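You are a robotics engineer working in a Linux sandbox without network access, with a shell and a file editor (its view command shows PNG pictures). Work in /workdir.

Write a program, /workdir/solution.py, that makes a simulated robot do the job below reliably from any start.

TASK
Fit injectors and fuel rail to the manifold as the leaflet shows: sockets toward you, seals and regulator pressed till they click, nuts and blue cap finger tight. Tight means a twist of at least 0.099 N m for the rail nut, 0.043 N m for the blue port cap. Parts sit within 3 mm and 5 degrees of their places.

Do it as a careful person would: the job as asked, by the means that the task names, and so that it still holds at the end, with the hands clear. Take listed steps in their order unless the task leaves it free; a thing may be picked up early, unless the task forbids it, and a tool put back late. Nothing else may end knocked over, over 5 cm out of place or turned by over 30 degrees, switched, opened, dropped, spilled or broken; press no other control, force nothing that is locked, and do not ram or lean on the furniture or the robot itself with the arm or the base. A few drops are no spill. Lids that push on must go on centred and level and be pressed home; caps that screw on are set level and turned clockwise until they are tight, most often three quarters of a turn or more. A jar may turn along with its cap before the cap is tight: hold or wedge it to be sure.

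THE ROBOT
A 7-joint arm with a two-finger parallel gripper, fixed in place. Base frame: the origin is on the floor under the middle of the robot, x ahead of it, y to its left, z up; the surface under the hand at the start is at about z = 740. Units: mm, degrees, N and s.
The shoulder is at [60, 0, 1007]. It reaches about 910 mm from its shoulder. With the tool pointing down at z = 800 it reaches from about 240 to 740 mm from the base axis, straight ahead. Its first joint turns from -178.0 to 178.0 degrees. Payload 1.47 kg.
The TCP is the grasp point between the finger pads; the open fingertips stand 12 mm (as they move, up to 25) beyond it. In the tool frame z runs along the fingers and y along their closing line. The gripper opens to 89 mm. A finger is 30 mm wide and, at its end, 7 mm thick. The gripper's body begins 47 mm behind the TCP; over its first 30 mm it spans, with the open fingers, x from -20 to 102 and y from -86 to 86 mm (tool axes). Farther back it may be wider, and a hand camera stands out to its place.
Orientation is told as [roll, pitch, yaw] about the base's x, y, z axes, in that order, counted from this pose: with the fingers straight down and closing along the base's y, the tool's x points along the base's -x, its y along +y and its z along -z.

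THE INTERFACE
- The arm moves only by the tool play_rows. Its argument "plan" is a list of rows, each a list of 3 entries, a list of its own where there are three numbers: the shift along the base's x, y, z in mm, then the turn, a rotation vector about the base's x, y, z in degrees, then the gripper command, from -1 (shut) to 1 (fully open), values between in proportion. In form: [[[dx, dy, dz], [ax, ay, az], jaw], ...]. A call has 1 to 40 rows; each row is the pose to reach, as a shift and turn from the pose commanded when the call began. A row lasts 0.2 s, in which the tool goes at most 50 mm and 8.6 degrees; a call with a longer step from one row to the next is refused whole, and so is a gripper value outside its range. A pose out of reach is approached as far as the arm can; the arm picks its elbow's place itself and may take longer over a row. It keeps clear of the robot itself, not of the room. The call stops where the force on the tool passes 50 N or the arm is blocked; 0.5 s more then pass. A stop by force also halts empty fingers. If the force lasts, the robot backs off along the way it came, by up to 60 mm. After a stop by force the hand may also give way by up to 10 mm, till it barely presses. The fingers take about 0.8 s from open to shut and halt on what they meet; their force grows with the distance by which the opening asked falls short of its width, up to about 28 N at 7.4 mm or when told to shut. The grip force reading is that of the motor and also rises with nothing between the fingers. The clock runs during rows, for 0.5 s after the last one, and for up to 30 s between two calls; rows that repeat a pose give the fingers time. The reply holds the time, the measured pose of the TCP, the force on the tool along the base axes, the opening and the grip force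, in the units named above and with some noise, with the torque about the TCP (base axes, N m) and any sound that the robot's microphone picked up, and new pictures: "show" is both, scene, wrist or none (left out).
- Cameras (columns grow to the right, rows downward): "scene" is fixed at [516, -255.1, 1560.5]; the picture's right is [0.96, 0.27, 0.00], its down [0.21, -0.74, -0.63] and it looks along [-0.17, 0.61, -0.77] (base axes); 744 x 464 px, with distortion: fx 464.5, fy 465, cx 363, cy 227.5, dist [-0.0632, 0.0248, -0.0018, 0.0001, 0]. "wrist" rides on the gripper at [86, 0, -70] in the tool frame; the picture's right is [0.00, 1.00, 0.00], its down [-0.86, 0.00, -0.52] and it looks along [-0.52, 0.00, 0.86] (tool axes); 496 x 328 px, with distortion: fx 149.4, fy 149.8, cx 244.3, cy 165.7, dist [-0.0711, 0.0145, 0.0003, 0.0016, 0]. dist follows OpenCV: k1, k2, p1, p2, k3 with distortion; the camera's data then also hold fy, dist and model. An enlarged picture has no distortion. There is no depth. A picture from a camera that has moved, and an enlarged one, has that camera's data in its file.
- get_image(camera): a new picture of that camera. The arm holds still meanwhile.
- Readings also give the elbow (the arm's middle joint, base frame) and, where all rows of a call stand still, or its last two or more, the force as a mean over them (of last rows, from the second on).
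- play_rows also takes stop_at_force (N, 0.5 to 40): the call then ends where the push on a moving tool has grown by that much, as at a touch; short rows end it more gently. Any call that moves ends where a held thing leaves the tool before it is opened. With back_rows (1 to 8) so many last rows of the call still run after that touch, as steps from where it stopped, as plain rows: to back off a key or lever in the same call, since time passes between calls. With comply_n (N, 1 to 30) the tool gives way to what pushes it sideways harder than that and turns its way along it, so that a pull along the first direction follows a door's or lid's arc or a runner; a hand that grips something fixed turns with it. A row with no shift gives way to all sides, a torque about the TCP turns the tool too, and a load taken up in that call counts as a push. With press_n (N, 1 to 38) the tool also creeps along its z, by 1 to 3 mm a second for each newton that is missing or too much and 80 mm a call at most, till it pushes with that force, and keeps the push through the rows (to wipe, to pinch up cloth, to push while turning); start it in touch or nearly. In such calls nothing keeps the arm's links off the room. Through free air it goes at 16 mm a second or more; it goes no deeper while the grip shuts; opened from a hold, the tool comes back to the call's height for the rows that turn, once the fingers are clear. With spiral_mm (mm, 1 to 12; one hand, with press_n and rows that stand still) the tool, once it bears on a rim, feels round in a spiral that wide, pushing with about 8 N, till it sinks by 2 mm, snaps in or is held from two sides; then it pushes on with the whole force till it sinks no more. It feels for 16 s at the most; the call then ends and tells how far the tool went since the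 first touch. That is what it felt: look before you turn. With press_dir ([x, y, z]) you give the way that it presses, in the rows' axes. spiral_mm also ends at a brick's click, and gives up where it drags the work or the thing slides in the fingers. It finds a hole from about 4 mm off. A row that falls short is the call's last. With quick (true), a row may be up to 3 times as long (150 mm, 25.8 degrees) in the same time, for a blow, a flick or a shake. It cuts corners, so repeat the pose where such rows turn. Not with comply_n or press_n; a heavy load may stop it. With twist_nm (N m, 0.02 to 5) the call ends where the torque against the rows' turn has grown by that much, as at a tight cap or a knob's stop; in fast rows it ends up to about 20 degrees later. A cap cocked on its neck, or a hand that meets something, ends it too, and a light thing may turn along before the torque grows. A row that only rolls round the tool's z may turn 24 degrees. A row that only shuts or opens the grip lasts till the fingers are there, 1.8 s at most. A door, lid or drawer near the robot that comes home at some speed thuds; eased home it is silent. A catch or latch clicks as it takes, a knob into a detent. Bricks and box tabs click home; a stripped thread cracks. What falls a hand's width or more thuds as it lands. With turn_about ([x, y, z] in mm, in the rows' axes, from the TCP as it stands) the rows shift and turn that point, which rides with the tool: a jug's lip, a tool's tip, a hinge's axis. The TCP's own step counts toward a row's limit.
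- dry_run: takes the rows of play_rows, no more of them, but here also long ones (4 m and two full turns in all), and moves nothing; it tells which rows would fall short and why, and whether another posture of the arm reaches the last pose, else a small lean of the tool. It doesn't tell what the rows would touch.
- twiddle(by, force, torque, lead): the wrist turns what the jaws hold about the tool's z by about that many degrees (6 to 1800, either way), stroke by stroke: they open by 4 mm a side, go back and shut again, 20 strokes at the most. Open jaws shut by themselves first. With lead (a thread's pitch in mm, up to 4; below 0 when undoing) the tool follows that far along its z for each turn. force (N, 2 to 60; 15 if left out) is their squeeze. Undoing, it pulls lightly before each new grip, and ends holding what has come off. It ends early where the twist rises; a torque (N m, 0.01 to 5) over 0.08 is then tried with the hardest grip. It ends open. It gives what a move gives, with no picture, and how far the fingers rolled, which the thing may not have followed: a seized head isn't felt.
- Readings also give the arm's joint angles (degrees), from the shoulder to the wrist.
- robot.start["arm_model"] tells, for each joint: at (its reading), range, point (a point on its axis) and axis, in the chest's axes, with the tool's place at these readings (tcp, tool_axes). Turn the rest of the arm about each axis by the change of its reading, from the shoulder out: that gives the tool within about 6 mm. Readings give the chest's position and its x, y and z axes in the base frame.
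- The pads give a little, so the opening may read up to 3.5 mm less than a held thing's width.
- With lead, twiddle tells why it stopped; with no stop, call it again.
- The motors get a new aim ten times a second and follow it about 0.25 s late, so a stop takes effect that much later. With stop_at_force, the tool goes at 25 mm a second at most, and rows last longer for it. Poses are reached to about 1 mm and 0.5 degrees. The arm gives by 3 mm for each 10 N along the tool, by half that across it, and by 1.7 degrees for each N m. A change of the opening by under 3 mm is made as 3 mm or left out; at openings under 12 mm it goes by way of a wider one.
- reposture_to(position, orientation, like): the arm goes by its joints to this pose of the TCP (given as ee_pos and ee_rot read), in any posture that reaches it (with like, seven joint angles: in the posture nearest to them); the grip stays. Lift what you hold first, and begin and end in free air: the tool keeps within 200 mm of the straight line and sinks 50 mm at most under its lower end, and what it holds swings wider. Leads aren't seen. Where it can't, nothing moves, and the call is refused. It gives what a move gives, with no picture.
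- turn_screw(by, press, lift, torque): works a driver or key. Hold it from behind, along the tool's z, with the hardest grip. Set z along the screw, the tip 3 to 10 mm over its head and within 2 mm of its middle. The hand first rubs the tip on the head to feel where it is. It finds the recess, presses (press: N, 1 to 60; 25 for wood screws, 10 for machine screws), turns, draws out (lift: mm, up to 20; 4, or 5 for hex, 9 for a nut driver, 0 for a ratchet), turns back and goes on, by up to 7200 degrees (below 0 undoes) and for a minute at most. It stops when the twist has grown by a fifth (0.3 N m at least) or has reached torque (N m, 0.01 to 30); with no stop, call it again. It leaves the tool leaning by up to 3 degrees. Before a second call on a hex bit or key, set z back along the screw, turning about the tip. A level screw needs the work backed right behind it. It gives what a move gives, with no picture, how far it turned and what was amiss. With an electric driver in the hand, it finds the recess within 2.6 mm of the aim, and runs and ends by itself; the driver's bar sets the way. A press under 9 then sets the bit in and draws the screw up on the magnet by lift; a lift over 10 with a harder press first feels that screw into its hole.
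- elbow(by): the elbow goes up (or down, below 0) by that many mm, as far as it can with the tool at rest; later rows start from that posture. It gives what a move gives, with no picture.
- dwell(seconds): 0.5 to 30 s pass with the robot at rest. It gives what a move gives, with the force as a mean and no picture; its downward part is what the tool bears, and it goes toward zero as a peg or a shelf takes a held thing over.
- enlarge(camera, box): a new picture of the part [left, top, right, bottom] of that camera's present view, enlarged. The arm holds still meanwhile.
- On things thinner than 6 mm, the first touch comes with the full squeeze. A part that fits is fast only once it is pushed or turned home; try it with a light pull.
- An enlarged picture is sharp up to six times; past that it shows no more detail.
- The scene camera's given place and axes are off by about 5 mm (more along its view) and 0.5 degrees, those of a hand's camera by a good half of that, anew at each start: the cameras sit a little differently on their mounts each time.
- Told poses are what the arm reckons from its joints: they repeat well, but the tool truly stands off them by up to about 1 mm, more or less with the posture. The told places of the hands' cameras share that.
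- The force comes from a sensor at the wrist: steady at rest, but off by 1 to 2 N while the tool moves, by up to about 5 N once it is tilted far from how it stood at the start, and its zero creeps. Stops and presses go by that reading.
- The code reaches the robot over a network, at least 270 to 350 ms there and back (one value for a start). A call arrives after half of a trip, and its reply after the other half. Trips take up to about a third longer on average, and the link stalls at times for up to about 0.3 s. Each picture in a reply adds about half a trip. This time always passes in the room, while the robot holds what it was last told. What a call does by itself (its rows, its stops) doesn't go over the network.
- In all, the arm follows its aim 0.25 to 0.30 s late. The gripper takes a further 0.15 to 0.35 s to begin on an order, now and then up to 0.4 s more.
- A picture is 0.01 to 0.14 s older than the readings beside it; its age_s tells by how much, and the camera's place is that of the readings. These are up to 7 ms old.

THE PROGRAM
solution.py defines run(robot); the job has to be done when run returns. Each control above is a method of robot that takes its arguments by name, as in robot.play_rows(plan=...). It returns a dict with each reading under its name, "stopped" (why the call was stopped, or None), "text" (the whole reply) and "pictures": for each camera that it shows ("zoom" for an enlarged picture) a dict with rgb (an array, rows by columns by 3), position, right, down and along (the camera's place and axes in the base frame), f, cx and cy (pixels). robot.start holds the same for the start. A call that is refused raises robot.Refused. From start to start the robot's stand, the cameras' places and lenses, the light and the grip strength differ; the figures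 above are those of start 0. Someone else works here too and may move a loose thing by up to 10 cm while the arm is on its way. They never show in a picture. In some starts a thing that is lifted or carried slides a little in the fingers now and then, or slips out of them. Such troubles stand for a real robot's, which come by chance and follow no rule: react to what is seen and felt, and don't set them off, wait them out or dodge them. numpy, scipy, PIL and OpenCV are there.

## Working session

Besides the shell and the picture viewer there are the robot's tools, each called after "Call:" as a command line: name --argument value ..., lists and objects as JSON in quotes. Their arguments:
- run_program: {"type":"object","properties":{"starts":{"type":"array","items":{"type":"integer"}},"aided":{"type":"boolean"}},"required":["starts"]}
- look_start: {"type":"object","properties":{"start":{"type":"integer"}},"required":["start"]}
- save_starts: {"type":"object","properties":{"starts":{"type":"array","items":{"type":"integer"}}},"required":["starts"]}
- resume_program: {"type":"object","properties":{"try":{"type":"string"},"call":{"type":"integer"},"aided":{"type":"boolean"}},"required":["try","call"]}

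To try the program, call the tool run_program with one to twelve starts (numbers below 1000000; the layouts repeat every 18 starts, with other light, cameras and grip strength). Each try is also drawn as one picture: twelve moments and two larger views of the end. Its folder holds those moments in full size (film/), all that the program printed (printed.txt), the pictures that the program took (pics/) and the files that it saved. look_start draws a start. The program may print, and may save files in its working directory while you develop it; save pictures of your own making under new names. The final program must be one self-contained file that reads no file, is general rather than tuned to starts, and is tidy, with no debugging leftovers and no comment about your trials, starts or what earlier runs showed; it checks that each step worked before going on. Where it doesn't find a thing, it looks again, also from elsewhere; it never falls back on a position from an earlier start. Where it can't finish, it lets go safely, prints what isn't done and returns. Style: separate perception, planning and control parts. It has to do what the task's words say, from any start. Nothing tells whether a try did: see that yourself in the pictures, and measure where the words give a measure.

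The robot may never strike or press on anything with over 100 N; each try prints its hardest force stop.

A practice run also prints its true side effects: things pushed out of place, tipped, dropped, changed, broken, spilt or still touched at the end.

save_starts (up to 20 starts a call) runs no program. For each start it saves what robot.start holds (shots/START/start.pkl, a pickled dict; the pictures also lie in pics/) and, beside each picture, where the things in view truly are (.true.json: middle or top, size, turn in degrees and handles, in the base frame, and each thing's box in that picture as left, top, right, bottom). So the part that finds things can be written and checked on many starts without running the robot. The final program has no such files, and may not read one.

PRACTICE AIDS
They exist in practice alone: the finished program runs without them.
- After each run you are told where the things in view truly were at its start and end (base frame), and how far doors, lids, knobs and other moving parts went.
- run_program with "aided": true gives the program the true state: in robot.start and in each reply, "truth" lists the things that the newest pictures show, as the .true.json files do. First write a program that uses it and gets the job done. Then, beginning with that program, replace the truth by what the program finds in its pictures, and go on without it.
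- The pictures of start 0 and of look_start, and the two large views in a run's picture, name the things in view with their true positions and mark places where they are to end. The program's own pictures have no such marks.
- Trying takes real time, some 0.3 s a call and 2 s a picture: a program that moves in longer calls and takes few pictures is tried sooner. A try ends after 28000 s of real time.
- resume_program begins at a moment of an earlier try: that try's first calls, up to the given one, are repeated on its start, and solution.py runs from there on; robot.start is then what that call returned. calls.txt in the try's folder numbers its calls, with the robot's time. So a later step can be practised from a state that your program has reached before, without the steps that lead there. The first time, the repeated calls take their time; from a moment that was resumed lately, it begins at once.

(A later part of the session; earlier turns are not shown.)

```bash
cd /workdir && cat src/30*.py src/35*.py
```

```text
# ======================================================================================
# Perception
# ======================================================================================

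class View:
    """A picture with its camera. `mount` corrects the camera's told pose, and `grey` is how it shows grey things."""

    DIRECTIONS = 16

    def __init__(self, picture, mount=None, grey=1.0):
        self.picture, self.rgb, self.grey = picture, picture["rgb"], grey
        axes = np.array([picture["right"], picture["down"], picture["along"]], float).T
        self.told = Pose(picture["position"], Rotation.from_matrix(axes).as_matrix())
        self.camera = self.told @ (mount or Pose())
        self.focal = np.array([picture["f"], picture.get("fy", picture["f"])], float)
        self.centre = np.array([picture["cx"], picture["cy"]], float)
        self.distortion = picture.get("dist")
        self._slopes = self._edge_maps = None

    def reduced(self, factor):
        """The same view with its pixels merged, `factor` by `factor`."""
        if factor < 2:
            return self
        height, width = np.array(self.rgb.shape[:2]) // factor
        rgb = cv2.resize(self.rgb[:height * factor, :width * factor], (width, height), interpolation=cv2.INTER_AREA)
        (f, fy), (cx, cy) = self.focal / factor, (self.centre + 0.5) / factor - 0.5
        return View(dict(self.picture, rgb=rgb, f=f, fy=fy, cx=cx, cy=cy), self.told.inverse() @ self.camera, self.grey)

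    def project(self, points):
        local = (np.asarray(points, float) - self.camera.place) @ self.camera.axes
        flat = local[..., :2] / np.maximum(local[..., 2:], 1e-3)
        if self.distortion is not None:
            k1, k2, p1, p2, k3 = self.distortion
            x, y = flat[..., 0], flat[..., 1]
            r2 = np.minimum(x * x + y * y, 5.0)
            scale = 1 + r2 * (k1 + r2 * (k2 + r2 * k3))
            flat = np.stack([x * scale + 2 * p1 * x * y + p2 * (r2 + 2 * x * x),
                             y * scale + p1 * (r2 + 2 * y * y) + 2 * p2 * x * y], -1)
        return flat * self.focal + self.centre

    def shows(self, pixels, margin=2):
        height, width = self.rgb.shape[:2]
        return ((pixels >= margin) & (pixels < np.array([width, height]) - 1 - margin)).all(-1)

    def pixels_per_mm(self, point):
        return self.focal[0] / max((self.camera.inverse() @ point)[2], 1.0)

    @staticmethod
    def sample(image, pixels):
        flat = pixels.reshape(-1, pixels.shape[-2], 2).astype(np.float32)
        values = cv2.remap(image, flat[..., 0], flat[..., 1], cv2.INTER_LINEAR)
        return values.reshape(*pixels.shape[:-1], -1)

    def colours(self, points):
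        """The colours at these points; black outside the picture."""
        return self.sample(self.rgb, self.project(points)).astype(float) / self.grey

    @property
    def slopes(self):
        """The picture's gradients along its columns and rows, in units of its grain."""
        if self._slopes is None:
            smooth = cv2.GaussianBlur(np.sqrt(self.rgb.astype(np.float32) + 6), (0, 0), 0.9)
            slopes = [cv2.Sobel(smooth, cv2.CV_32F, *order, ksize=1) for order in ((1, 0), (0, 1))]
            grain = np.percentile(np.linalg.norm(slopes[0], axis=2), 40) + 0.02
            self._slopes = [slope / np.float32(grain) for slope in slopes]
        return self._slopes

    def edge_strength(self, pixels, normals):
        """How much more the colour changes across an edge with these normals than along it."""
        du, dv = (self.sample(slope, pixels) for slope in self.slopes)
        across = np.linalg.norm(du * normals[..., :1] + dv * normals[..., 1:], axis=-1)
        along = np.linalg.norm(dv * normals[..., :1] - du * normals[..., 1:], axis=-1)
        return across, along

    @property
    def edge_maps(self):
        """For each of some directions, a map from 0 to 1 of the edges with that normal."""
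        if self._edge_maps is None:
            du, dv = self.slopes
            uu, uv, vv = (du * du).sum(2), (du * dv).sum(2), (dv * dv).sum(2)
            maps = []
            for angle in np.arange(self.DIRECTIONS) * np.pi / self.DIRECTIONS:
                cos, sin = np.float32(np.cos(angle)), np.float32(np.sin(angle))
                across = np.maximum(uu * cos * cos + 2 * uv * cos * sin + vv * sin * sin, 0)
                excess = np.maximum(np.sqrt(across) - np.sqrt(np.maximum(uu + vv - across, 0)) - 0.5, 0)
                edges = excess / (excess + 4)
                edges[[0, -1]] = edges[:, [0, -1]] = 0
                maps.append(edges)
            self._edge_maps = np.array(maps)
        return self._edge_maps


@dataclass
class Sighting:
    """A shape's fitted pose, with the share of its edges that were found there."""
    pose: Pose
    view: View
    support: float = 0.0
    evidence: float = 0.0   # grows with the edges that were found and shrinks with those that were not


def projected_outline(view, shape, pose, blocked=None):
    """The shape's edge points that the view shows: in the shape's frame, as pixels, and their normals."""
    hides = None if blocked is None else lambda sight: blocked(pose @ sight)
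    points, tangents = shape.outline(pose.inverse() @ view.camera.place, hides)
    pixels = view.project(pose @ points)
    along = unit(view.project(pose @ (points + 0.05 * tangents)) - pixels)
    return points, pixels, np.stack([along[:, 1], -along[:, 0]], 1)


def slide_outline(view, shape, pose, shifts, blocked=None):
    """How well the shape's outline lies on the picture's edges at each of these shifts."""
    points, pixels, normals = projected_outline(view, shape, pose, blocked)
    shown = np.flatnonzero(view.shows(pixels))
    if len(shown) < 10:
        return np.zeros(len(shifts))
    shown = shown[::max(1, len(shown) // 250)]
    points, normals = pose @ points[shown], normals[shown]
    direction = np.round(np.arctan2(normals[:, 1], normals[:, 0]) / np.pi * View.DIRECTIONS)
    direction = direction.astype(int) % View.DIRECTIONS
    maps, scores = view.edge_maps, []
    for batch in np.array_split(shifts, len(shifts) // 2000 + 1):
        pixels = np.round(view.project(points + batch[:, None])).astype(int)
        columns = np.clip(pixels[..., 0], 0, maps.shape[2] - 1)
        rows = np.clip(pixels[..., 1], 0, maps.shape[1] - 1)
        scores.append(maps[direction, rows, columns].mean(1))
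    return np.concatenate(scores)


def search(view, shape, guesses, reach, blocked=None):
    """The best pose among the guesses, each slid by up to `reach` along its own axes."""
    best, best_score = guesses[0], -1.0
    for guess in guesses:
        step = 1.2 / view.pixels_per_mm(guess.place)
        steps = [np.linspace(-r, r, 2 * int(np.ceil(r / step)) + 1) for r in reach]
        shifts = np.stack(np.meshgrid(*steps), -1).reshape(-1, 3) @ guess.axes.T
        scores = slide_outline(view, shape, guess, shifts, blocked)
        if scores.max() > best_score:
            best, best_score = guess.shifted(shifts[scores.argmax()]), scores.max()
    return best


def nearest_edges(view, pixels, normals, reach):
    """Along each normal: the offset of the strongest edge within reach, and whether it is a clear one."""
    offsets = np.arange(-reach, reach + 0.01, 0.25)
    across, along = view.edge_strength(pixels + offsets[:, None, None] * normals, normals)
    peak, index = across.argmax(0), np.arange(len(pixels))
    strength = across[peak, index]
    clear = (peak > 0) & (peak < len(offsets) - 1) & (strength > 2.5) & (strength > 1.6 * along[peak, index])
    weights = np.maximum(across - 0.7 * strength, 0) * (np.abs(offsets[:, None] - offsets[peak]) < 1.6)
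    return (weights * offsets[:, None]).sum(0) / (weights.sum(0) + 1e-9), clear


def refine(views, shape, pose, freedom, blocked=None):
    """Fits the pose to the edges in the views. `freedom` tells how far each of x, y, z, rx, ry, rz may go."""
    freedom = np.array(freedom, float)
    free, start, values = freedom > 0, pose, np.zeros(6)

    def posed(free_values):
        values[free] = free_values
        return start @ Pose.of(*values)

    for reach in (3.0, 2.5, 2.0, 2.0):
        matches, shown, close = [], 0, 0
        for view in views:
            points, pixels, normals = projected_outline(view, shape, pose, blocked)
            inside = view.shows(pixels, 4)
            if inside.sum() < 25:
                return Sighting(pose, views[0])
            points, pixels, normals = points[inside], pixels[inside], normals[inside]
            offsets, clear = nearest_edges(view, pixels, normals, reach)
            matches.append((view, points[clear], (pixels + offsets[:, None] * normals)[clear], normals[clear]))
            shown += len(points)
            close += np.sum(clear & (np.abs(offsets) < 1.0))

        def misfit(free_values):
            moved = posed(free_values)
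            gaps = [((v.project(moved @ p) - edges) * n).sum(1) for v, p, edges, n in matches]
            return np.concatenate(gaps + [0.5 * free_values / freedom[free]])

        pose = posed(least_squares(misfit, values[free], loss="cauchy", f_scale=0.5, max_nfev=12).x)
    return Sighting(pose, views[0], close / shown, close - 0.4 * (shown - close))


def locate(view, shape, guesses, reach, freedom=(3, 3, 0, 0, 0, 0), blocked=None):
    return refine([view], shape, search(view, shape, guesses, reach, blocked), freedom, blocked)


# Colours as (log red/green, log green/blue), how far each of the two may stray,
# and the least and most brightness against the picture's median.
TINTS = {
    "wood": ((0.24, 0.36), (0.10, 0.13), (0.3, 9)),
    "grey": ((0.0, 0.03), (0.09, 0.12), (0.3, 9)),
    "steel": ((0.01, 0.04), (0.07, 0.08), (0.6, 9)),
    "cream": ((0.045, 0.12), (0.06, 0.06), (1.0, 9)),
    "black": ((0.06, 0.08), (0.13, 0.14), (0.05, 0.68)),
    "yellow": ((0.17, 1.25), (0.09, 0.28), (0.5, 9)),
    "gold": ((0.215, 0.85), (0.09, 0.17), (0.4, 9)),
    "red": ((1.03, -0.02), (0.3, 0.15), (0.3, 9)),
    "blue": ((-0.24, -0.47), (0.12, 0.13), (0.6, 9)),
}
LEAST_CONTRAST = 0.16
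LEAST_SUPPORT = 0.33
SURE_EVIDENCE = 32.0


def tint_match(view, points, name):
    """From 0 to 1: how well the picture's colours at the points match the tint, whatever the light."""
    middle, spread, (darkest, brightest) = TINTS[name]
    colours = view.colours(points).astype(np.float32)
    logs = np.log(colours + 8)
    stray = (logs[..., :2] - logs[..., 1:] - np.float32(middle)) / np.float32(spread)
    brightness = colours.max(-1) / np.median(view.rgb.max(-1))
    return np.exp(-0.5 * (stray ** 2).sum(-1)) * ((brightness > darkest) & (brightness < brightest))


def level_grid(xs, ys, height):
    return np.stack(np.meshgrid(xs, ys, [height]), -1)[:, :, 0]


def contrast_kernel(inside, outside):
    return (inside / inside.sum() - outside / outside.sum()).astype(np.float32)


def find_kit(view):
    """The manifold's rough pose, as a grey block on a wooden board, and how well that fits."""
    cell, board_top = 6.0, TABLE_HEIGHT + BOARD_THICKNESS
    axis, window = np.arange(-960, 960, cell), np.arange(-60, 61) * cell
    maps = [(tint_match(view, level_grid(axis, axis, board_top + height), name) > 0.25).astype(np.float32)
            for name, height in (("wood", 0), ("grey", 45))]
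    best, best_score = None, -1.0
    for heading in range(0, 360, 2):
        points = Pose.of(rz=-heading) @ level_grid(window, window, 0)
        board, manifold = BOARD.covers(points), FOOTPRINT.covers(points)
        bare, around = board & ~manifold, BOARD.covers(points, 30) & ~board
        kernels = contrast_kernel(bare, around), contrast_kernel(manifold, bare)
        scores = sum(cv2.filter2D(m, -1, k) for m, k in zip(maps, kernels)) / 2
        row, column = np.unravel_index(scores.argmax(), scores.shape)
        if scores[row, column] > best_score:
            best, best_score = Pose.of(axis[column], axis[row], board_top, rz=heading), scores[row, column]
    return best, best_score


def find_seat_row(view, rough):
    guesses = [rough @ Pose.of(z=z, rz=rz) for z in (0, -8, 8) for rz in np.arange(-4, 4.1, 1.0)]
    return locate(view, SEAT_ROW, guesses, (35, 35, 0), (3, 3, 5, 0, 0, 2))


def grey_of(view, manifold):
    """The colour in which the view shows the manifold's grey, at a brightness of 1."""
    patch = level_grid(range(-140, 141, 5), range(PLENUM_Y - 15, PLENUM_Y + 15, 5), PLENUM_TOP)
    colours = view.colours(manifold @ patch).reshape(-1, 3) + 1
    return np.median(colours / colours[:, 1:2], axis=0)


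def fit_mount(sightings):
    """From sightings of one landmark in several tool poses: the camera's true mount and the landmark's place."""
    first = sightings[0].pose.place
    pixels = [sighting.view.project(sighting.pose.place) for sighting in sightings]

    def misfit(values):
        place, gaps = first + values[6:], []
        for sighting, pixel in zip(sightings, pixels):
            view = sighting.view
            view.camera = view.told @ Pose.of(*values[:6])
            gaps.append((view.project(place) - pixel) / view.pixels_per_mm(place) / 0.15)
        return np.concatenate(gaps + [values[:6] / [2, 2, 2, 0.3, 0.3, 0.3]])

    values = least_squares(misfit, np.zeros(9), loss="soft_l1", f_scale=2).x
    return Pose.of(*values[:6]), first + values[6:]


def calibrate_mount(views, seat):
    """From views of one seat: the camera's true mount, the seat's place, and how many views bear these out."""
    mount, clear = Pose(), []
    for reach, heights in ((18, (0, -5, 5)), (2, (0,)), (1, (0,))):
        guesses = [seat.raised(height) for height in heights]
        sightings = [locate(view, SEAT, guesses, (reach, reach, 0), (3, 3, 5, 0, 0, 0)) for view in views]
        clear = [sighting for sighting in sightings if sighting.support > 0.55]
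        if len(clear) < 4:
            break
        mount, place = fit_mount(clear)
        seat = Pose(place, seat.axes)
        for view in views:
            view.camera = view.told @ mount
    return mount, seat.place, len(clear)


def face_kernel(part, heading):
    """Weights on a level grid that reward the part's tint on its face and nowhere round it."""
    size = int((part.face.x[1] + part.face.radius + 10) / part.grain)
    points = Pose.of(rz=-heading) @ level_grid(*[np.arange(-size, size + 1) * part.grain] * 2, 0)
    face = part.face.covers(points) & (np.linalg.norm(points[..., :2], axis=-1) >= part.hole)
    return contrast_kernel(face, part.face.covers(points, 9) & ~part.face.covers(points, 3))


def tinted_spots(view, part, middle, reach):
    """Poses within reach of the middle at which the part's face seems to show, and how much it stands out there."""
    axis = np.arange(-reach, reach, part.grain)
    match = tint_match(view, middle @ level_grid(axis, axis, part.face_height), part.tint)
    headings = range(0, 180, 2) if part is RAIL else [0]
    kernels = [face_kernel(part, heading) for heading in headings]
    scores = np.array([cv2.filter2D(match, -1, kernel, borderType=cv2.BORDER_CONSTANT) for kernel in kernels])
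    best = scores.max(0)
    peaks = (best > LEAST_CONTRAST) & (best == cv2.dilate(best, np.ones(kernels[0].shape, np.uint8)))
    return [(middle @ Pose.of(axis[column], axis[row], part.face_height, rz=headings[scores[:, row, column].argmax()]),
             float(best[row, column])) for row, column in np.argwhere(peaks)]


def spots_under(view, face, height, manifold):
    """Poses on the ground, and on the manifold, over which a face of this height would show where `face` does."""
    sight, levels = face.place - view.camera.place, np.arange(PLENUM_TOP, -BOARD_THICKNESS - 1.0, -1)
    rises = manifold.place[2] + levels + height - face.place[2]
    spots = face.place + np.outer(rises / sight[2], sight) - height * UP
    hits = [screen_of(blocks, -0.1)(manifold.inverse() @ spots) for blocks in (GROUND, MANIFOLD)]
    return [Pose(spots[hit.argmax()], face.axes) for hit in hits if hit.any()]


def in_plain_view(view, shape, pose, blocked):
    """Whether the picture holds nearly all of the shape, with little in front of it."""
    whole = projected_outline(view, shape, pose)[1]
    return view.shows(projected_outline(view, shape, pose, blocked)[1]).sum() > 0.7 * len(whole)


def identify(view, part, face, manifold, blocked, reach=6.0):
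    """Sightings of the part whose face shows near `face`, one for each way in which it may rest; the best first."""
    coarse = view.reduced(int(view.pixels_per_mm(face.place) / 1.2))
    sightings = [Sighting(face, view)]
    for repose in part.reposes:
        shape = Posed(part.shape, repose.pose)
        turns = [half + angle for half in (0, 180) for angle in (-1.5, 0, 1.5)] if part is RAIL else repose.turns
        freedom = (3, 3, 0, 0, 0, 10 * (len(turns) > 1))
        for spot in spots_under(view, face, repose.height, manifold):
            if in_plain_view(view, shape, spot, blocked):
                guesses = [spot @ Pose.of(rz=angle) for angle in turns]
                sighting = locate(coarse, shape, guesses, reach * part.grain * (1 - UP), freedom, blocked)
                if coarse is not view:
                    sighting = locate(view, shape, [sighting.pose], (1, 1, 0), freedom, blocked)
                sightings.append(replace(sighting, pose=sighting.pose @ repose.pose))
    return sorted(sightings, key=lambda sighting: -sighting.evidence)


def measure(views, part, roughs, blocked, tilts=False):
    """The best fit of the part to two views, from one of the rough poses."""
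    def fitted(rough):
        tilt = 4 * (part.top > 20 and (tilts or rough.lean > 1))
        lying = 1 < rough.lean < 179
        freedom = (3, 3, 2, max(tilt, 3 * lying), max(tilt, 3 * lying), 8 * bool(part.grip_turns))
        return refine(views, part.shape, rough, freedom, blocked)

    return max(map(fitted, roughs), key=lambda sighting: sighting.evidence)


def find_loose(view, middle, part, manifold, blocked):
    """Sightings of the parts of this kind round the middle; the evidence for each counts its tint in."""
    sightings = []
    for face, contrast in tinted_spots(view, part, middle, 230):
        sighting = identify(view, part, face, manifold, blocked)[0]
        if sighting.support > LEAST_SUPPORT:
            sightings.append(replace(sighting, evidence=sighting.evidence * contrast))
    return sightings


def locate_load(view, tool, part, held, opening):
    """Fits a part, last known at the pose `held` in the tool's frame, to the view of it between the fingers.

    One view tells little of the distance, so a slide across the fingers is believed only where it fits far better.
    """
    pads = Pose((fingertip_reach(opening) - 5) * UP)
    fingers = screen_of([block.carried(tool) for block in finger_blocks(opening + 1)])
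    tilt = 4 * (part.top > 20)
    guesses = [tool @ pads @ Pose.of(ry=angle) for angle in range(-2 * tilt, 2 * tilt + 1, 2)]
    if part is RAIL:
        shape = Posed(RAIL_EARS, pads.inverse() @ held)
        best = locate(view, shape, guesses, (5, 1, 0), (2, 0.5, 0, 0, tilt, 0), fingers)
    else:
        shares = {1.0, min(opening / part.width, 1.0)} if part.soft else {1.0}
        shapes = [Posed(part.shape, pads.inverse() @ held, share) for share in shares]
        fits = [(locate(view, shape, guesses, (0, 1, 6), (0, 0.5, 2, 0, tilt, 0), fingers), shape) for shape in shapes]
        best, shape = max(fits, key=lambda fit: fit[0].support)
        across = refine([view], shape, best.pose, (2, 0.5, 2, 0, tilt, 0), fingers)
        if across.support > best.support + 0.12:
            best = across
    return replace(best, pose=tool.inverse() @ best.pose @ shape.pose)
```

```bash
cd /workdir && cat src/40*.py src/50*.py
```

```text
# ======================================================================================
# Planning
# ======================================================================================

class Mishap(Exception):
    """A step cannot be planned, or went otherwise than planned."""


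def tool_axes(heading, pitch=0.0, roll=0.0):
    """The tool pointing down with its camera's side at this heading; a pitch swings the fingers that way."""
    return turn((0, 0, heading - 180)) @ TOOL_DOWN @ turn((roll, pitch, 0))


def azimuth(place):
    return float(np.degrees(np.arctan2(place[1] - SHOULDER[1], place[0] - SHOULDER[0])))


def wrist_angle(tool):
    return wrapped(azimuth(tool.place) - tool.heading)


def stretch(tool):
    """How far the wrist has to be from the shoulder."""
    along = tool.axes[:, 2]
    out = tool.place - WRIST_BEHIND * along - SHOULDER
    return float(np.hypot(out @ along, np.linalg.norm(np.cross(out, along)) - WRIST_ASIDE))


def in_reach(tool):
    return stretch(tool) < MOST_STRETCH and abs(wrist_angle(tool)) < MOST_WRIST_ANGLE


def leaned_into_reach(tool):
    """The pose with the fingers swung away from the robot as far as the arm needs it."""
    axis = turn((0, 0, azimuth(tool.place))) @ (0, -1, 0)
    for angle in range(0, 46, 3):
        leaned = Pose(tool.place, turn(angle * axis) @ tool.axes)
        if stretch(leaned) < MOST_STRETCH:
            return leaned
    raise Mishap("a place is out of reach")


def sweep(start, end, step, turn_step=8.0):
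    """Poses along the straight way, after the start; the wrist turns the way that keeps it off its stops."""
    spin = wrist_angle(start) - wrist_angle(end) + wrapped(azimuth(end.place) - azimuth(start.place))
    shift, tilt = end.place - start.place, turn_between(turn(spin * UP) @ start.axes, end.axes)
    count = int(np.ceil(max(np.linalg.norm(shift) / step, np.linalg.norm(tilt + spin * UP) / turn_step, 1)))
    return [Pose(start.place + share * shift, turn(share * tilt) @ turn(share * spin * UP) @ start.axes)
            for share in np.arange(1, count + 1) / count]


def upper_hull(heights):
    """The indices at which a string drawn taut over the heights rests on them."""
    hull = []
    for index, height in enumerate(heights):
        while len(hull) > 1 and ((heights[hull[-1]] - heights[hull[-2]]) * (index - hull[-2])
                                 <= (height - heights[hull[-2]]) * (hull[-1] - hull[-2]) + 1e-6):
            hull.pop()
        hull.append(index)
    return hull


@dataclass(eq=False)
class Thing:
    """One of the parts, in the base frame or, while it is held, in the tool's."""
    part: Part
    pose: Pose

    @property
    def blocks(self):
        return [block.carried(self.pose) for block in self.part.bulk]

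    @property
    def skin(self):
        return np.concatenate([block.skin() for block in self.blocks])

    @property
    def middle(self):
        return self.pose @ (self.part.top / 2 * UP)

    @property
    def upright(self):
        return self.pose.lean < 20

    @property
    def face(self):
        """A level pose at the middle of what it shows from above."""
        repose = min(self.part.reposes, key=lambda repose: abs(repose.pose.lean - self.pose.lean))
        return Pose.of(*(self.pose @ repose.pose.inverse().place + repose.height * UP), rz=self.pose.heading)


def hand_points(opening, load=None):
    points = [block.skin(7.0) for block in HAND + finger_blocks(opening)]
    return np.concatenate(points + ([load.skin] if load else []))


def grip_pose(thing, heading, pitch):
    """The tool's pose with the fingertips on either side of the thing."""
    axes, part = tool_axes(heading, pitch), thing.part
    height = max(part.grip_height, 4.0 * (pitch > 0) + 11 * np.sin(np.radians(pitch)))
    return Pose(thing.pose @ (height * UP) - fingertip_reach(part.width) * axes[:, 2], axes)


def approach_opening(part):
    return part.width + 12.0


class Bench:
    """What is known to stand on the bench, and how to get the hand about between it."""

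    MARGIN = 14.0
    FREE_HEIGHT = 80.0      # above the board, clear of any loose part wherever it may have been put

    def __init__(self, manifold):
        self.manifold = manifold
        self.loose, self.fitted, self.refuted = [], {}, []

    @property
    def wanted(self):
        """How many of each part are still to be fitted."""
        return Counter(slot.part for slot in SLOTS if slot not in self.fitted)

    def take_stock(self, candidates):
        """Takes the best of the candidates (thing, sighting) for the loose parts. True if none is in doubt."""
        def credit(candidate):
            thing, sighting = candidate
            doubts = sum(other.part is thing.part and np.linalg.norm(other.middle - thing.middle) < 12
                         for other in self.refuted)
            return sighting.evidence * 0.2 ** doubts

        def explained(thing, sighting):
            """Whether what was seen may belong to a thing that is known already."""
            known = self.blocks(fixtures=())
            sight = thing.middle + np.outer(np.arange(0, 150, 2), unit(sighting.view.camera.place - thing.middle))
            return screen_of(known, -3.0)(sight[:1]).any() or screen_of(known)(sight).any()

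        self.loose, wanted, sure = [], self.wanted, 0
        for candidate in sorted(candidates, key=credit, reverse=True):
            thing = candidate[0]
            if wanted[thing.part] and not explained(*candidate):
                self.loose.append(thing)
                wanted[thing.part] -= 1
                sure += credit(candidate) > SURE_EVIDENCE
        return sure == sum(self.wanted.values())

    def refute(self, thing):
        self.loose.remove(thing)
        self.refuted.append(thing)

    def choose(self, part):
        """The loose part to take next: an upright one if there is any, and the nearest."""
        things = [thing for thing in self.loose if thing.part is part]
        if not things:
            raise Mishap(f"no {part.name} is found")
        return min(things, key=lambda thing: (not thing.upright, np.linalg.norm(thing.pose.place[:2])))

    def blocks(self, fixtures=(*FIXTURES, *HOLDERS), things=None, without=None):
        things = [*self.loose, *self.fitted.values()] if things is None else things
        return ([block.carried(self.manifold) for block in fixtures]
                + [block for thing in things if thing is not without for block in thing.blocks])

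    def screen(self, without=None):
        return screen_of(self.blocks(FIXTURES, without=without), margin=1.5)

    def crowding(self, points, without=None):
        """The least gap between the points and the things about, and a measure of how hemmed in they are."""
        gaps = np.array([block.distance(points).min() for block in self.blocks(without=without)])
        return gaps.min(), np.exp(-gaps / 6).sum()

    def rise_needed(self, points):
        """How far the points have to go up to be in free air; below zero if they are there already."""
        rise = self.manifold.place[2] + self.FREE_HEIGHT - points[:, 2].min()
        for block in self.blocks():
            below = block.skin(1e3)[:, 2].max() + self.MARGIN - points[:, 2]
            if below.max() > rise:
                rise = np.max(below[covers(block, points, self.MARGIN)], initial=rise)
        return rise

    def lifted(self, tool, points):
        return tool.raised(max(self.rise_needed(tool @ points), 0))

    def route(self, start, goal, points):
        """Straight up into free air, across no higher than need be, and straight down to the goal."""
        way = [self.lifted(pose, points) for pose in [start, *sweep(start, goal, 20.0, 10.0)]]
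        return [way[index] for index in upper_hull([pose.place[2] for pose in way])] + [goal]

    def stations(self, place, axes, points, height=30.0):
        """Two poses to look from: with the camera over the place, and with the fingertips over it."""
        over = Pose(place + height * UP - fingertip_reach(0) * axes[:, 2], axes)
        aside = over.shifted(-CAMERA_PLACE[0] * unit(axes[:, 0] * (1, 1, 0)))
        return [self.lifted(leaned_into_reach(self.lifted(tool, points)), points) for tool in (aside, over)]

    def least_crowded(self, options, what):
        """Of the options (key, tool poses, points, thing to leave out, cost), the key with the most room."""
        best, least = None, np.inf
        for key, tool, points, without, cost in options:
            if in_reach(tool) and in_reach(self.lifted(tool, points)):
                gap, crowding = self.crowding(tool @ points, without)
                cost += crowding + 0.5 * (wrist_angle(tool) / 120) ** 2
                if gap > 0.5 and cost < least:
                    best, least = key, cost
        if best is None:
            raise Mishap(f"the hand has no room to {what}")
        return best

    def plan_grip(self, thing, upright):
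        """The heading and pitch at which to grip the thing; `upright` rules out any pitch."""
        part = thing.part
        points = hand_points(approach_opening(part))
        headings = thing.pose.heading + np.array(part.grip_turns or range(0, 360, 15))
        options = [((heading, pitch), grip_pose(thing, heading, pitch), points, thing, pitch / 10)
                   for pitch in ([0] if upright else range(0, 31, 4)) for heading in headings]
        return self.least_crowded(options, f"grip the {part.name}")

    def plan_setting(self, target, load):
        """The target, turned as suits the hand if the part may face any way."""
        if load.part.keyed:
            return target
        points = hand_points(approach_opening(load.part))
        turned = [target @ Pose.of(rz=angle) for angle in range(0, 360, 15)]
        options = [(pose, pose @ load.pose.inverse(), points, None, 0.0) for pose in turned]
        return self.least_crowded(options, f"set the {load.part.name} down")

    def plan_upright(self, place, opening, without=None):
        """The tool pointing down with its fingertips at the place, turned as it has the most room."""
        points = hand_points(opening)
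        tools = [Pose(place + fingertip_reach(opening) * UP, tool_axes(self.manifold.heading + angle))
                 for angle in range(0, 360, 15)]
        return self.least_crowded([(tool, tool, points, without, 0.0) for tool in tools], "get there")


# ======================================================================================
# Control
# ======================================================================================

class Arm:
    """Moves the tool to poses in the base frame, keeping track of the pose it was last told."""

    GIVE_ALONG, GIVE_ACROSS = 0.6, 0.35     # mm of command for each newton
    JOLT = 14.0                             # a rise of the force in one step of a push that ends the step

    def __init__(self, robot):
        self.robot, self.reading = robot, robot.start
        self.offset = np.zeros(3)
        self.aim = self.told
        self.asked_opening = FULL_OPENING
        self.clicked = False    # whether a push fit was heard to go home, and not to come out again

    @property
    def told(self):
        axes = Rotation.from_euler("xyz", self.reading["ee_rot"], degrees=True).as_matrix()
        return Pose(self.reading["ee_pos"], axes @ TOOL_DOWN)

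    @property
    def pose(self):
        """The tool's pose as the hand camera's data have it."""
        return self.told.shifted(self.offset)

    @property
    def goal(self):
        return self.aim.shifted(self.offset)

    @property
    def opening(self):
        return self.reading["grip_width"]

    @property
    def force(self):
        return np.array(self.reading.get("mean force", self.reading["ft_force"]))

    def grips(self, width):
        """Whether the fingers are halted by something of about this width."""
        return -7.0 < self.opening - width < 2.5 and self.reading["grip_force"] > 1.0

    def _call(self, control, **arguments):
        self.reading = control(**arguments)
        heard = " ".join(re.findall(r"^heard:.*", self.reading["text"], re.MULTILINE))
        for sound in re.findall(r"snap|pop", heard):
            self.clicked = sound == "snap"

    def _path(self, goals, step):
        ends = [self.aim] + [goal.shifted(-self.offset) for goal in goals]
        return [pose for start, end in zip(ends, ends[1:]) for pose in sweep(start, end, step)]

    def _play(self, poses, **options):
        """Plays the poses as rows, in as many calls as it takes. False where a call was stopped."""
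        jaw = 2 * self.asked_opening / FULL_OPENING - 1
        while poses:
            rows = [[(pose.place - self.aim.place).tolist(), turn_between(self.aim.axes, pose.axes).tolist(), jaw]
                    for pose in poses[:40]]
            rows = list(itertools.takewhile(lambda row: np.linalg.norm(row[1]) < 155, rows))
            self._call(self.robot.play_rows, plan=rows, **options)
            if self.reading["stopped"]:
                self.aim = self.told
                return False
            self.aim, poses = poses[len(rows) - 1], poses[len(rows):]
        return True

    def move(self, *goals, step=36.0):
        """Goes through free air to each goal in turn, and comes to rest at the last."""
        for _ in range(2):
            poses = self._path([goal for goal in goals for _ in range(2)], step)
            if not self._play(poses):
                raise Mishap(f"a move was stopped: {self.reading['stopped']}")
            lag, twist = self.told.place - self.aim.place, turn_between(self.aim.axes, self.told.axes)
            if np.linalg.norm(lag) < 2.0 and np.linalg.norm(twist) < 0.8:
                self.aim = Pose(self.aim.place + 0.25 * lag, turn(0.25 * twist) @ self.aim.axes)
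                return
            self.aim, goals = self.told, goals[-1:]
        if np.linalg.norm(lag) > 4.0:
            raise Mishap("the arm does not get to its goal")

    def swing_to(self, goal):
        """Goes to the goal by the joints, into a posture with the elbow up."""
        angles = Rotation.from_matrix(goal.axes @ TOOL_DOWN).as_euler("xyz", degrees=True)
        joints = [azimuth(goal.place), 0, 0, 100, 0, 80, wrist_angle(goal)]
        try:
            self._call(self.robot.reposture_to, position=goal.place.tolist(), orientation=angles.tolist(), like=joints)
        except self.robot.Refused:
            height = max(self.goal.place[2], goal.place[2])
            self.move(self.goal.at_height(height), goal.at_height(height))
        self.aim = self.told
        self.move(goal)

    def touch(self, goal, force=5.0, step=1.5):
        """Goes straight toward the goal till something is felt. True if it was."""
        poses = self._path([goal], step)
        return not self._play(poses + poses[-1:], stop_at_force=force)

    def push(self, most):
        """Pushes down harder and harder, giving way sideways, then eases off. True if what it bore on gave way."""
        start, zero, clicked = self.told.place[2], self.force, self.clicked
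        for _ in range(24):
            force = self.force - zero
            gave_way = (self.clicked and not clicked) or start - self.told.place[2] > 2.5 + force[2] / 20
            if gave_way or force[2] > most:
                break
            shift = self.GIVE_ACROSS * force
            shift[2] = -np.clip(self.GIVE_ALONG * (most + 1 - force[2]), 1.0, 3.5)
            self._play([self.aim.shifted(shift)] * 3, stop_at_force=self.JOLT)
        self._play(sweep(self.aim, Pose(self.told.place, self.aim.axes), 8.0))
        return gave_way

    def feel_down(self, bottom, force):
        """Goes down, but not past the bottom, till the force takes it no farther. True if it came to bear."""
        for _ in range(5):
            bottom = self.goal.at_height(bottom.place[2])
            if not self.touch(bottom, step=2.0):
                return False
            if not self.push(force):
                break
        return True

    def twiddle(self, angle, thread):
        """Turns what is between the jaws along its thread. Gives the angle turned and whether it went tight."""
        self._call(self.robot.twiddle, by=angle, force=15, torque=thread.torque, lead=np.sign(angle) * thread.pitch)
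        self.aim, self.asked_opening = self.told, self.opening
        rolled = re.search(r"fingers rolled: (-?[\d.]+)", self.reading["text"])
        return float(rolled.group(1)) if rolled else 0.0, "rose to the torque" in self.reading["text"]

    def set_opening(self, opening):
        if abs(opening - self.asked_opening) > 0.5:
            self.asked_opening = float(np.clip(opening, 0, FULL_OPENING))
            if not self._play([self.aim]):
                self._play([self.aim] * 4)


class Eyes:
    """Takes the pictures."""

    MOST_ZOOM = 6.0

    def __init__(self, arm):
        self.arm, self.robot = arm, arm.robot
        self.lens = arm.robot.start["pictures"]["wrist"]
        self.camera_in_tool = Pose(CAMERA_PLACE, arm.told.axes.T @ View(self.lens).told.axes)
        self.mount, self.grey = Pose(), 1.0

    def whole(self, camera):
        picture = self.robot.get_image(camera=camera)["pictures"][camera]
        return View(picture, self.mount if camera == "wrist" else None)

    def close_up(self, points, margin=0.0):
        """The hand camera's view, enlarged as far as it still shows the points with a margin round them."""
        wide = View(self.lens)
        wide.camera = self.arm.pose @ self.camera_in_tool @ self.mount
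        around = np.atleast_2d(points)[:, None] + margin * np.concatenate([np.eye(3), -np.eye(3)])
        size = np.array(wide.rgb.shape[1::-1], float)
        pixels = np.clip(wide.project(around.reshape(-1, 3)), 0, size)
        half = size / 2 * np.clip((np.ptp(pixels, axis=0) / size).max(), 1 / self.MOST_ZOOM, 0.95)
        middle = np.clip((pixels.min(0) + pixels.max(0)) / 2, half, size - half)
        box = np.concatenate([middle - half, middle + half]).tolist()
        view = View(self.robot.enlarge(camera="wrist", box=box)["pictures"]["zoom"], self.mount, self.grey)
        self.arm.offset = view.told.place - self.arm.told @ CAMERA_PLACE
        return view
```

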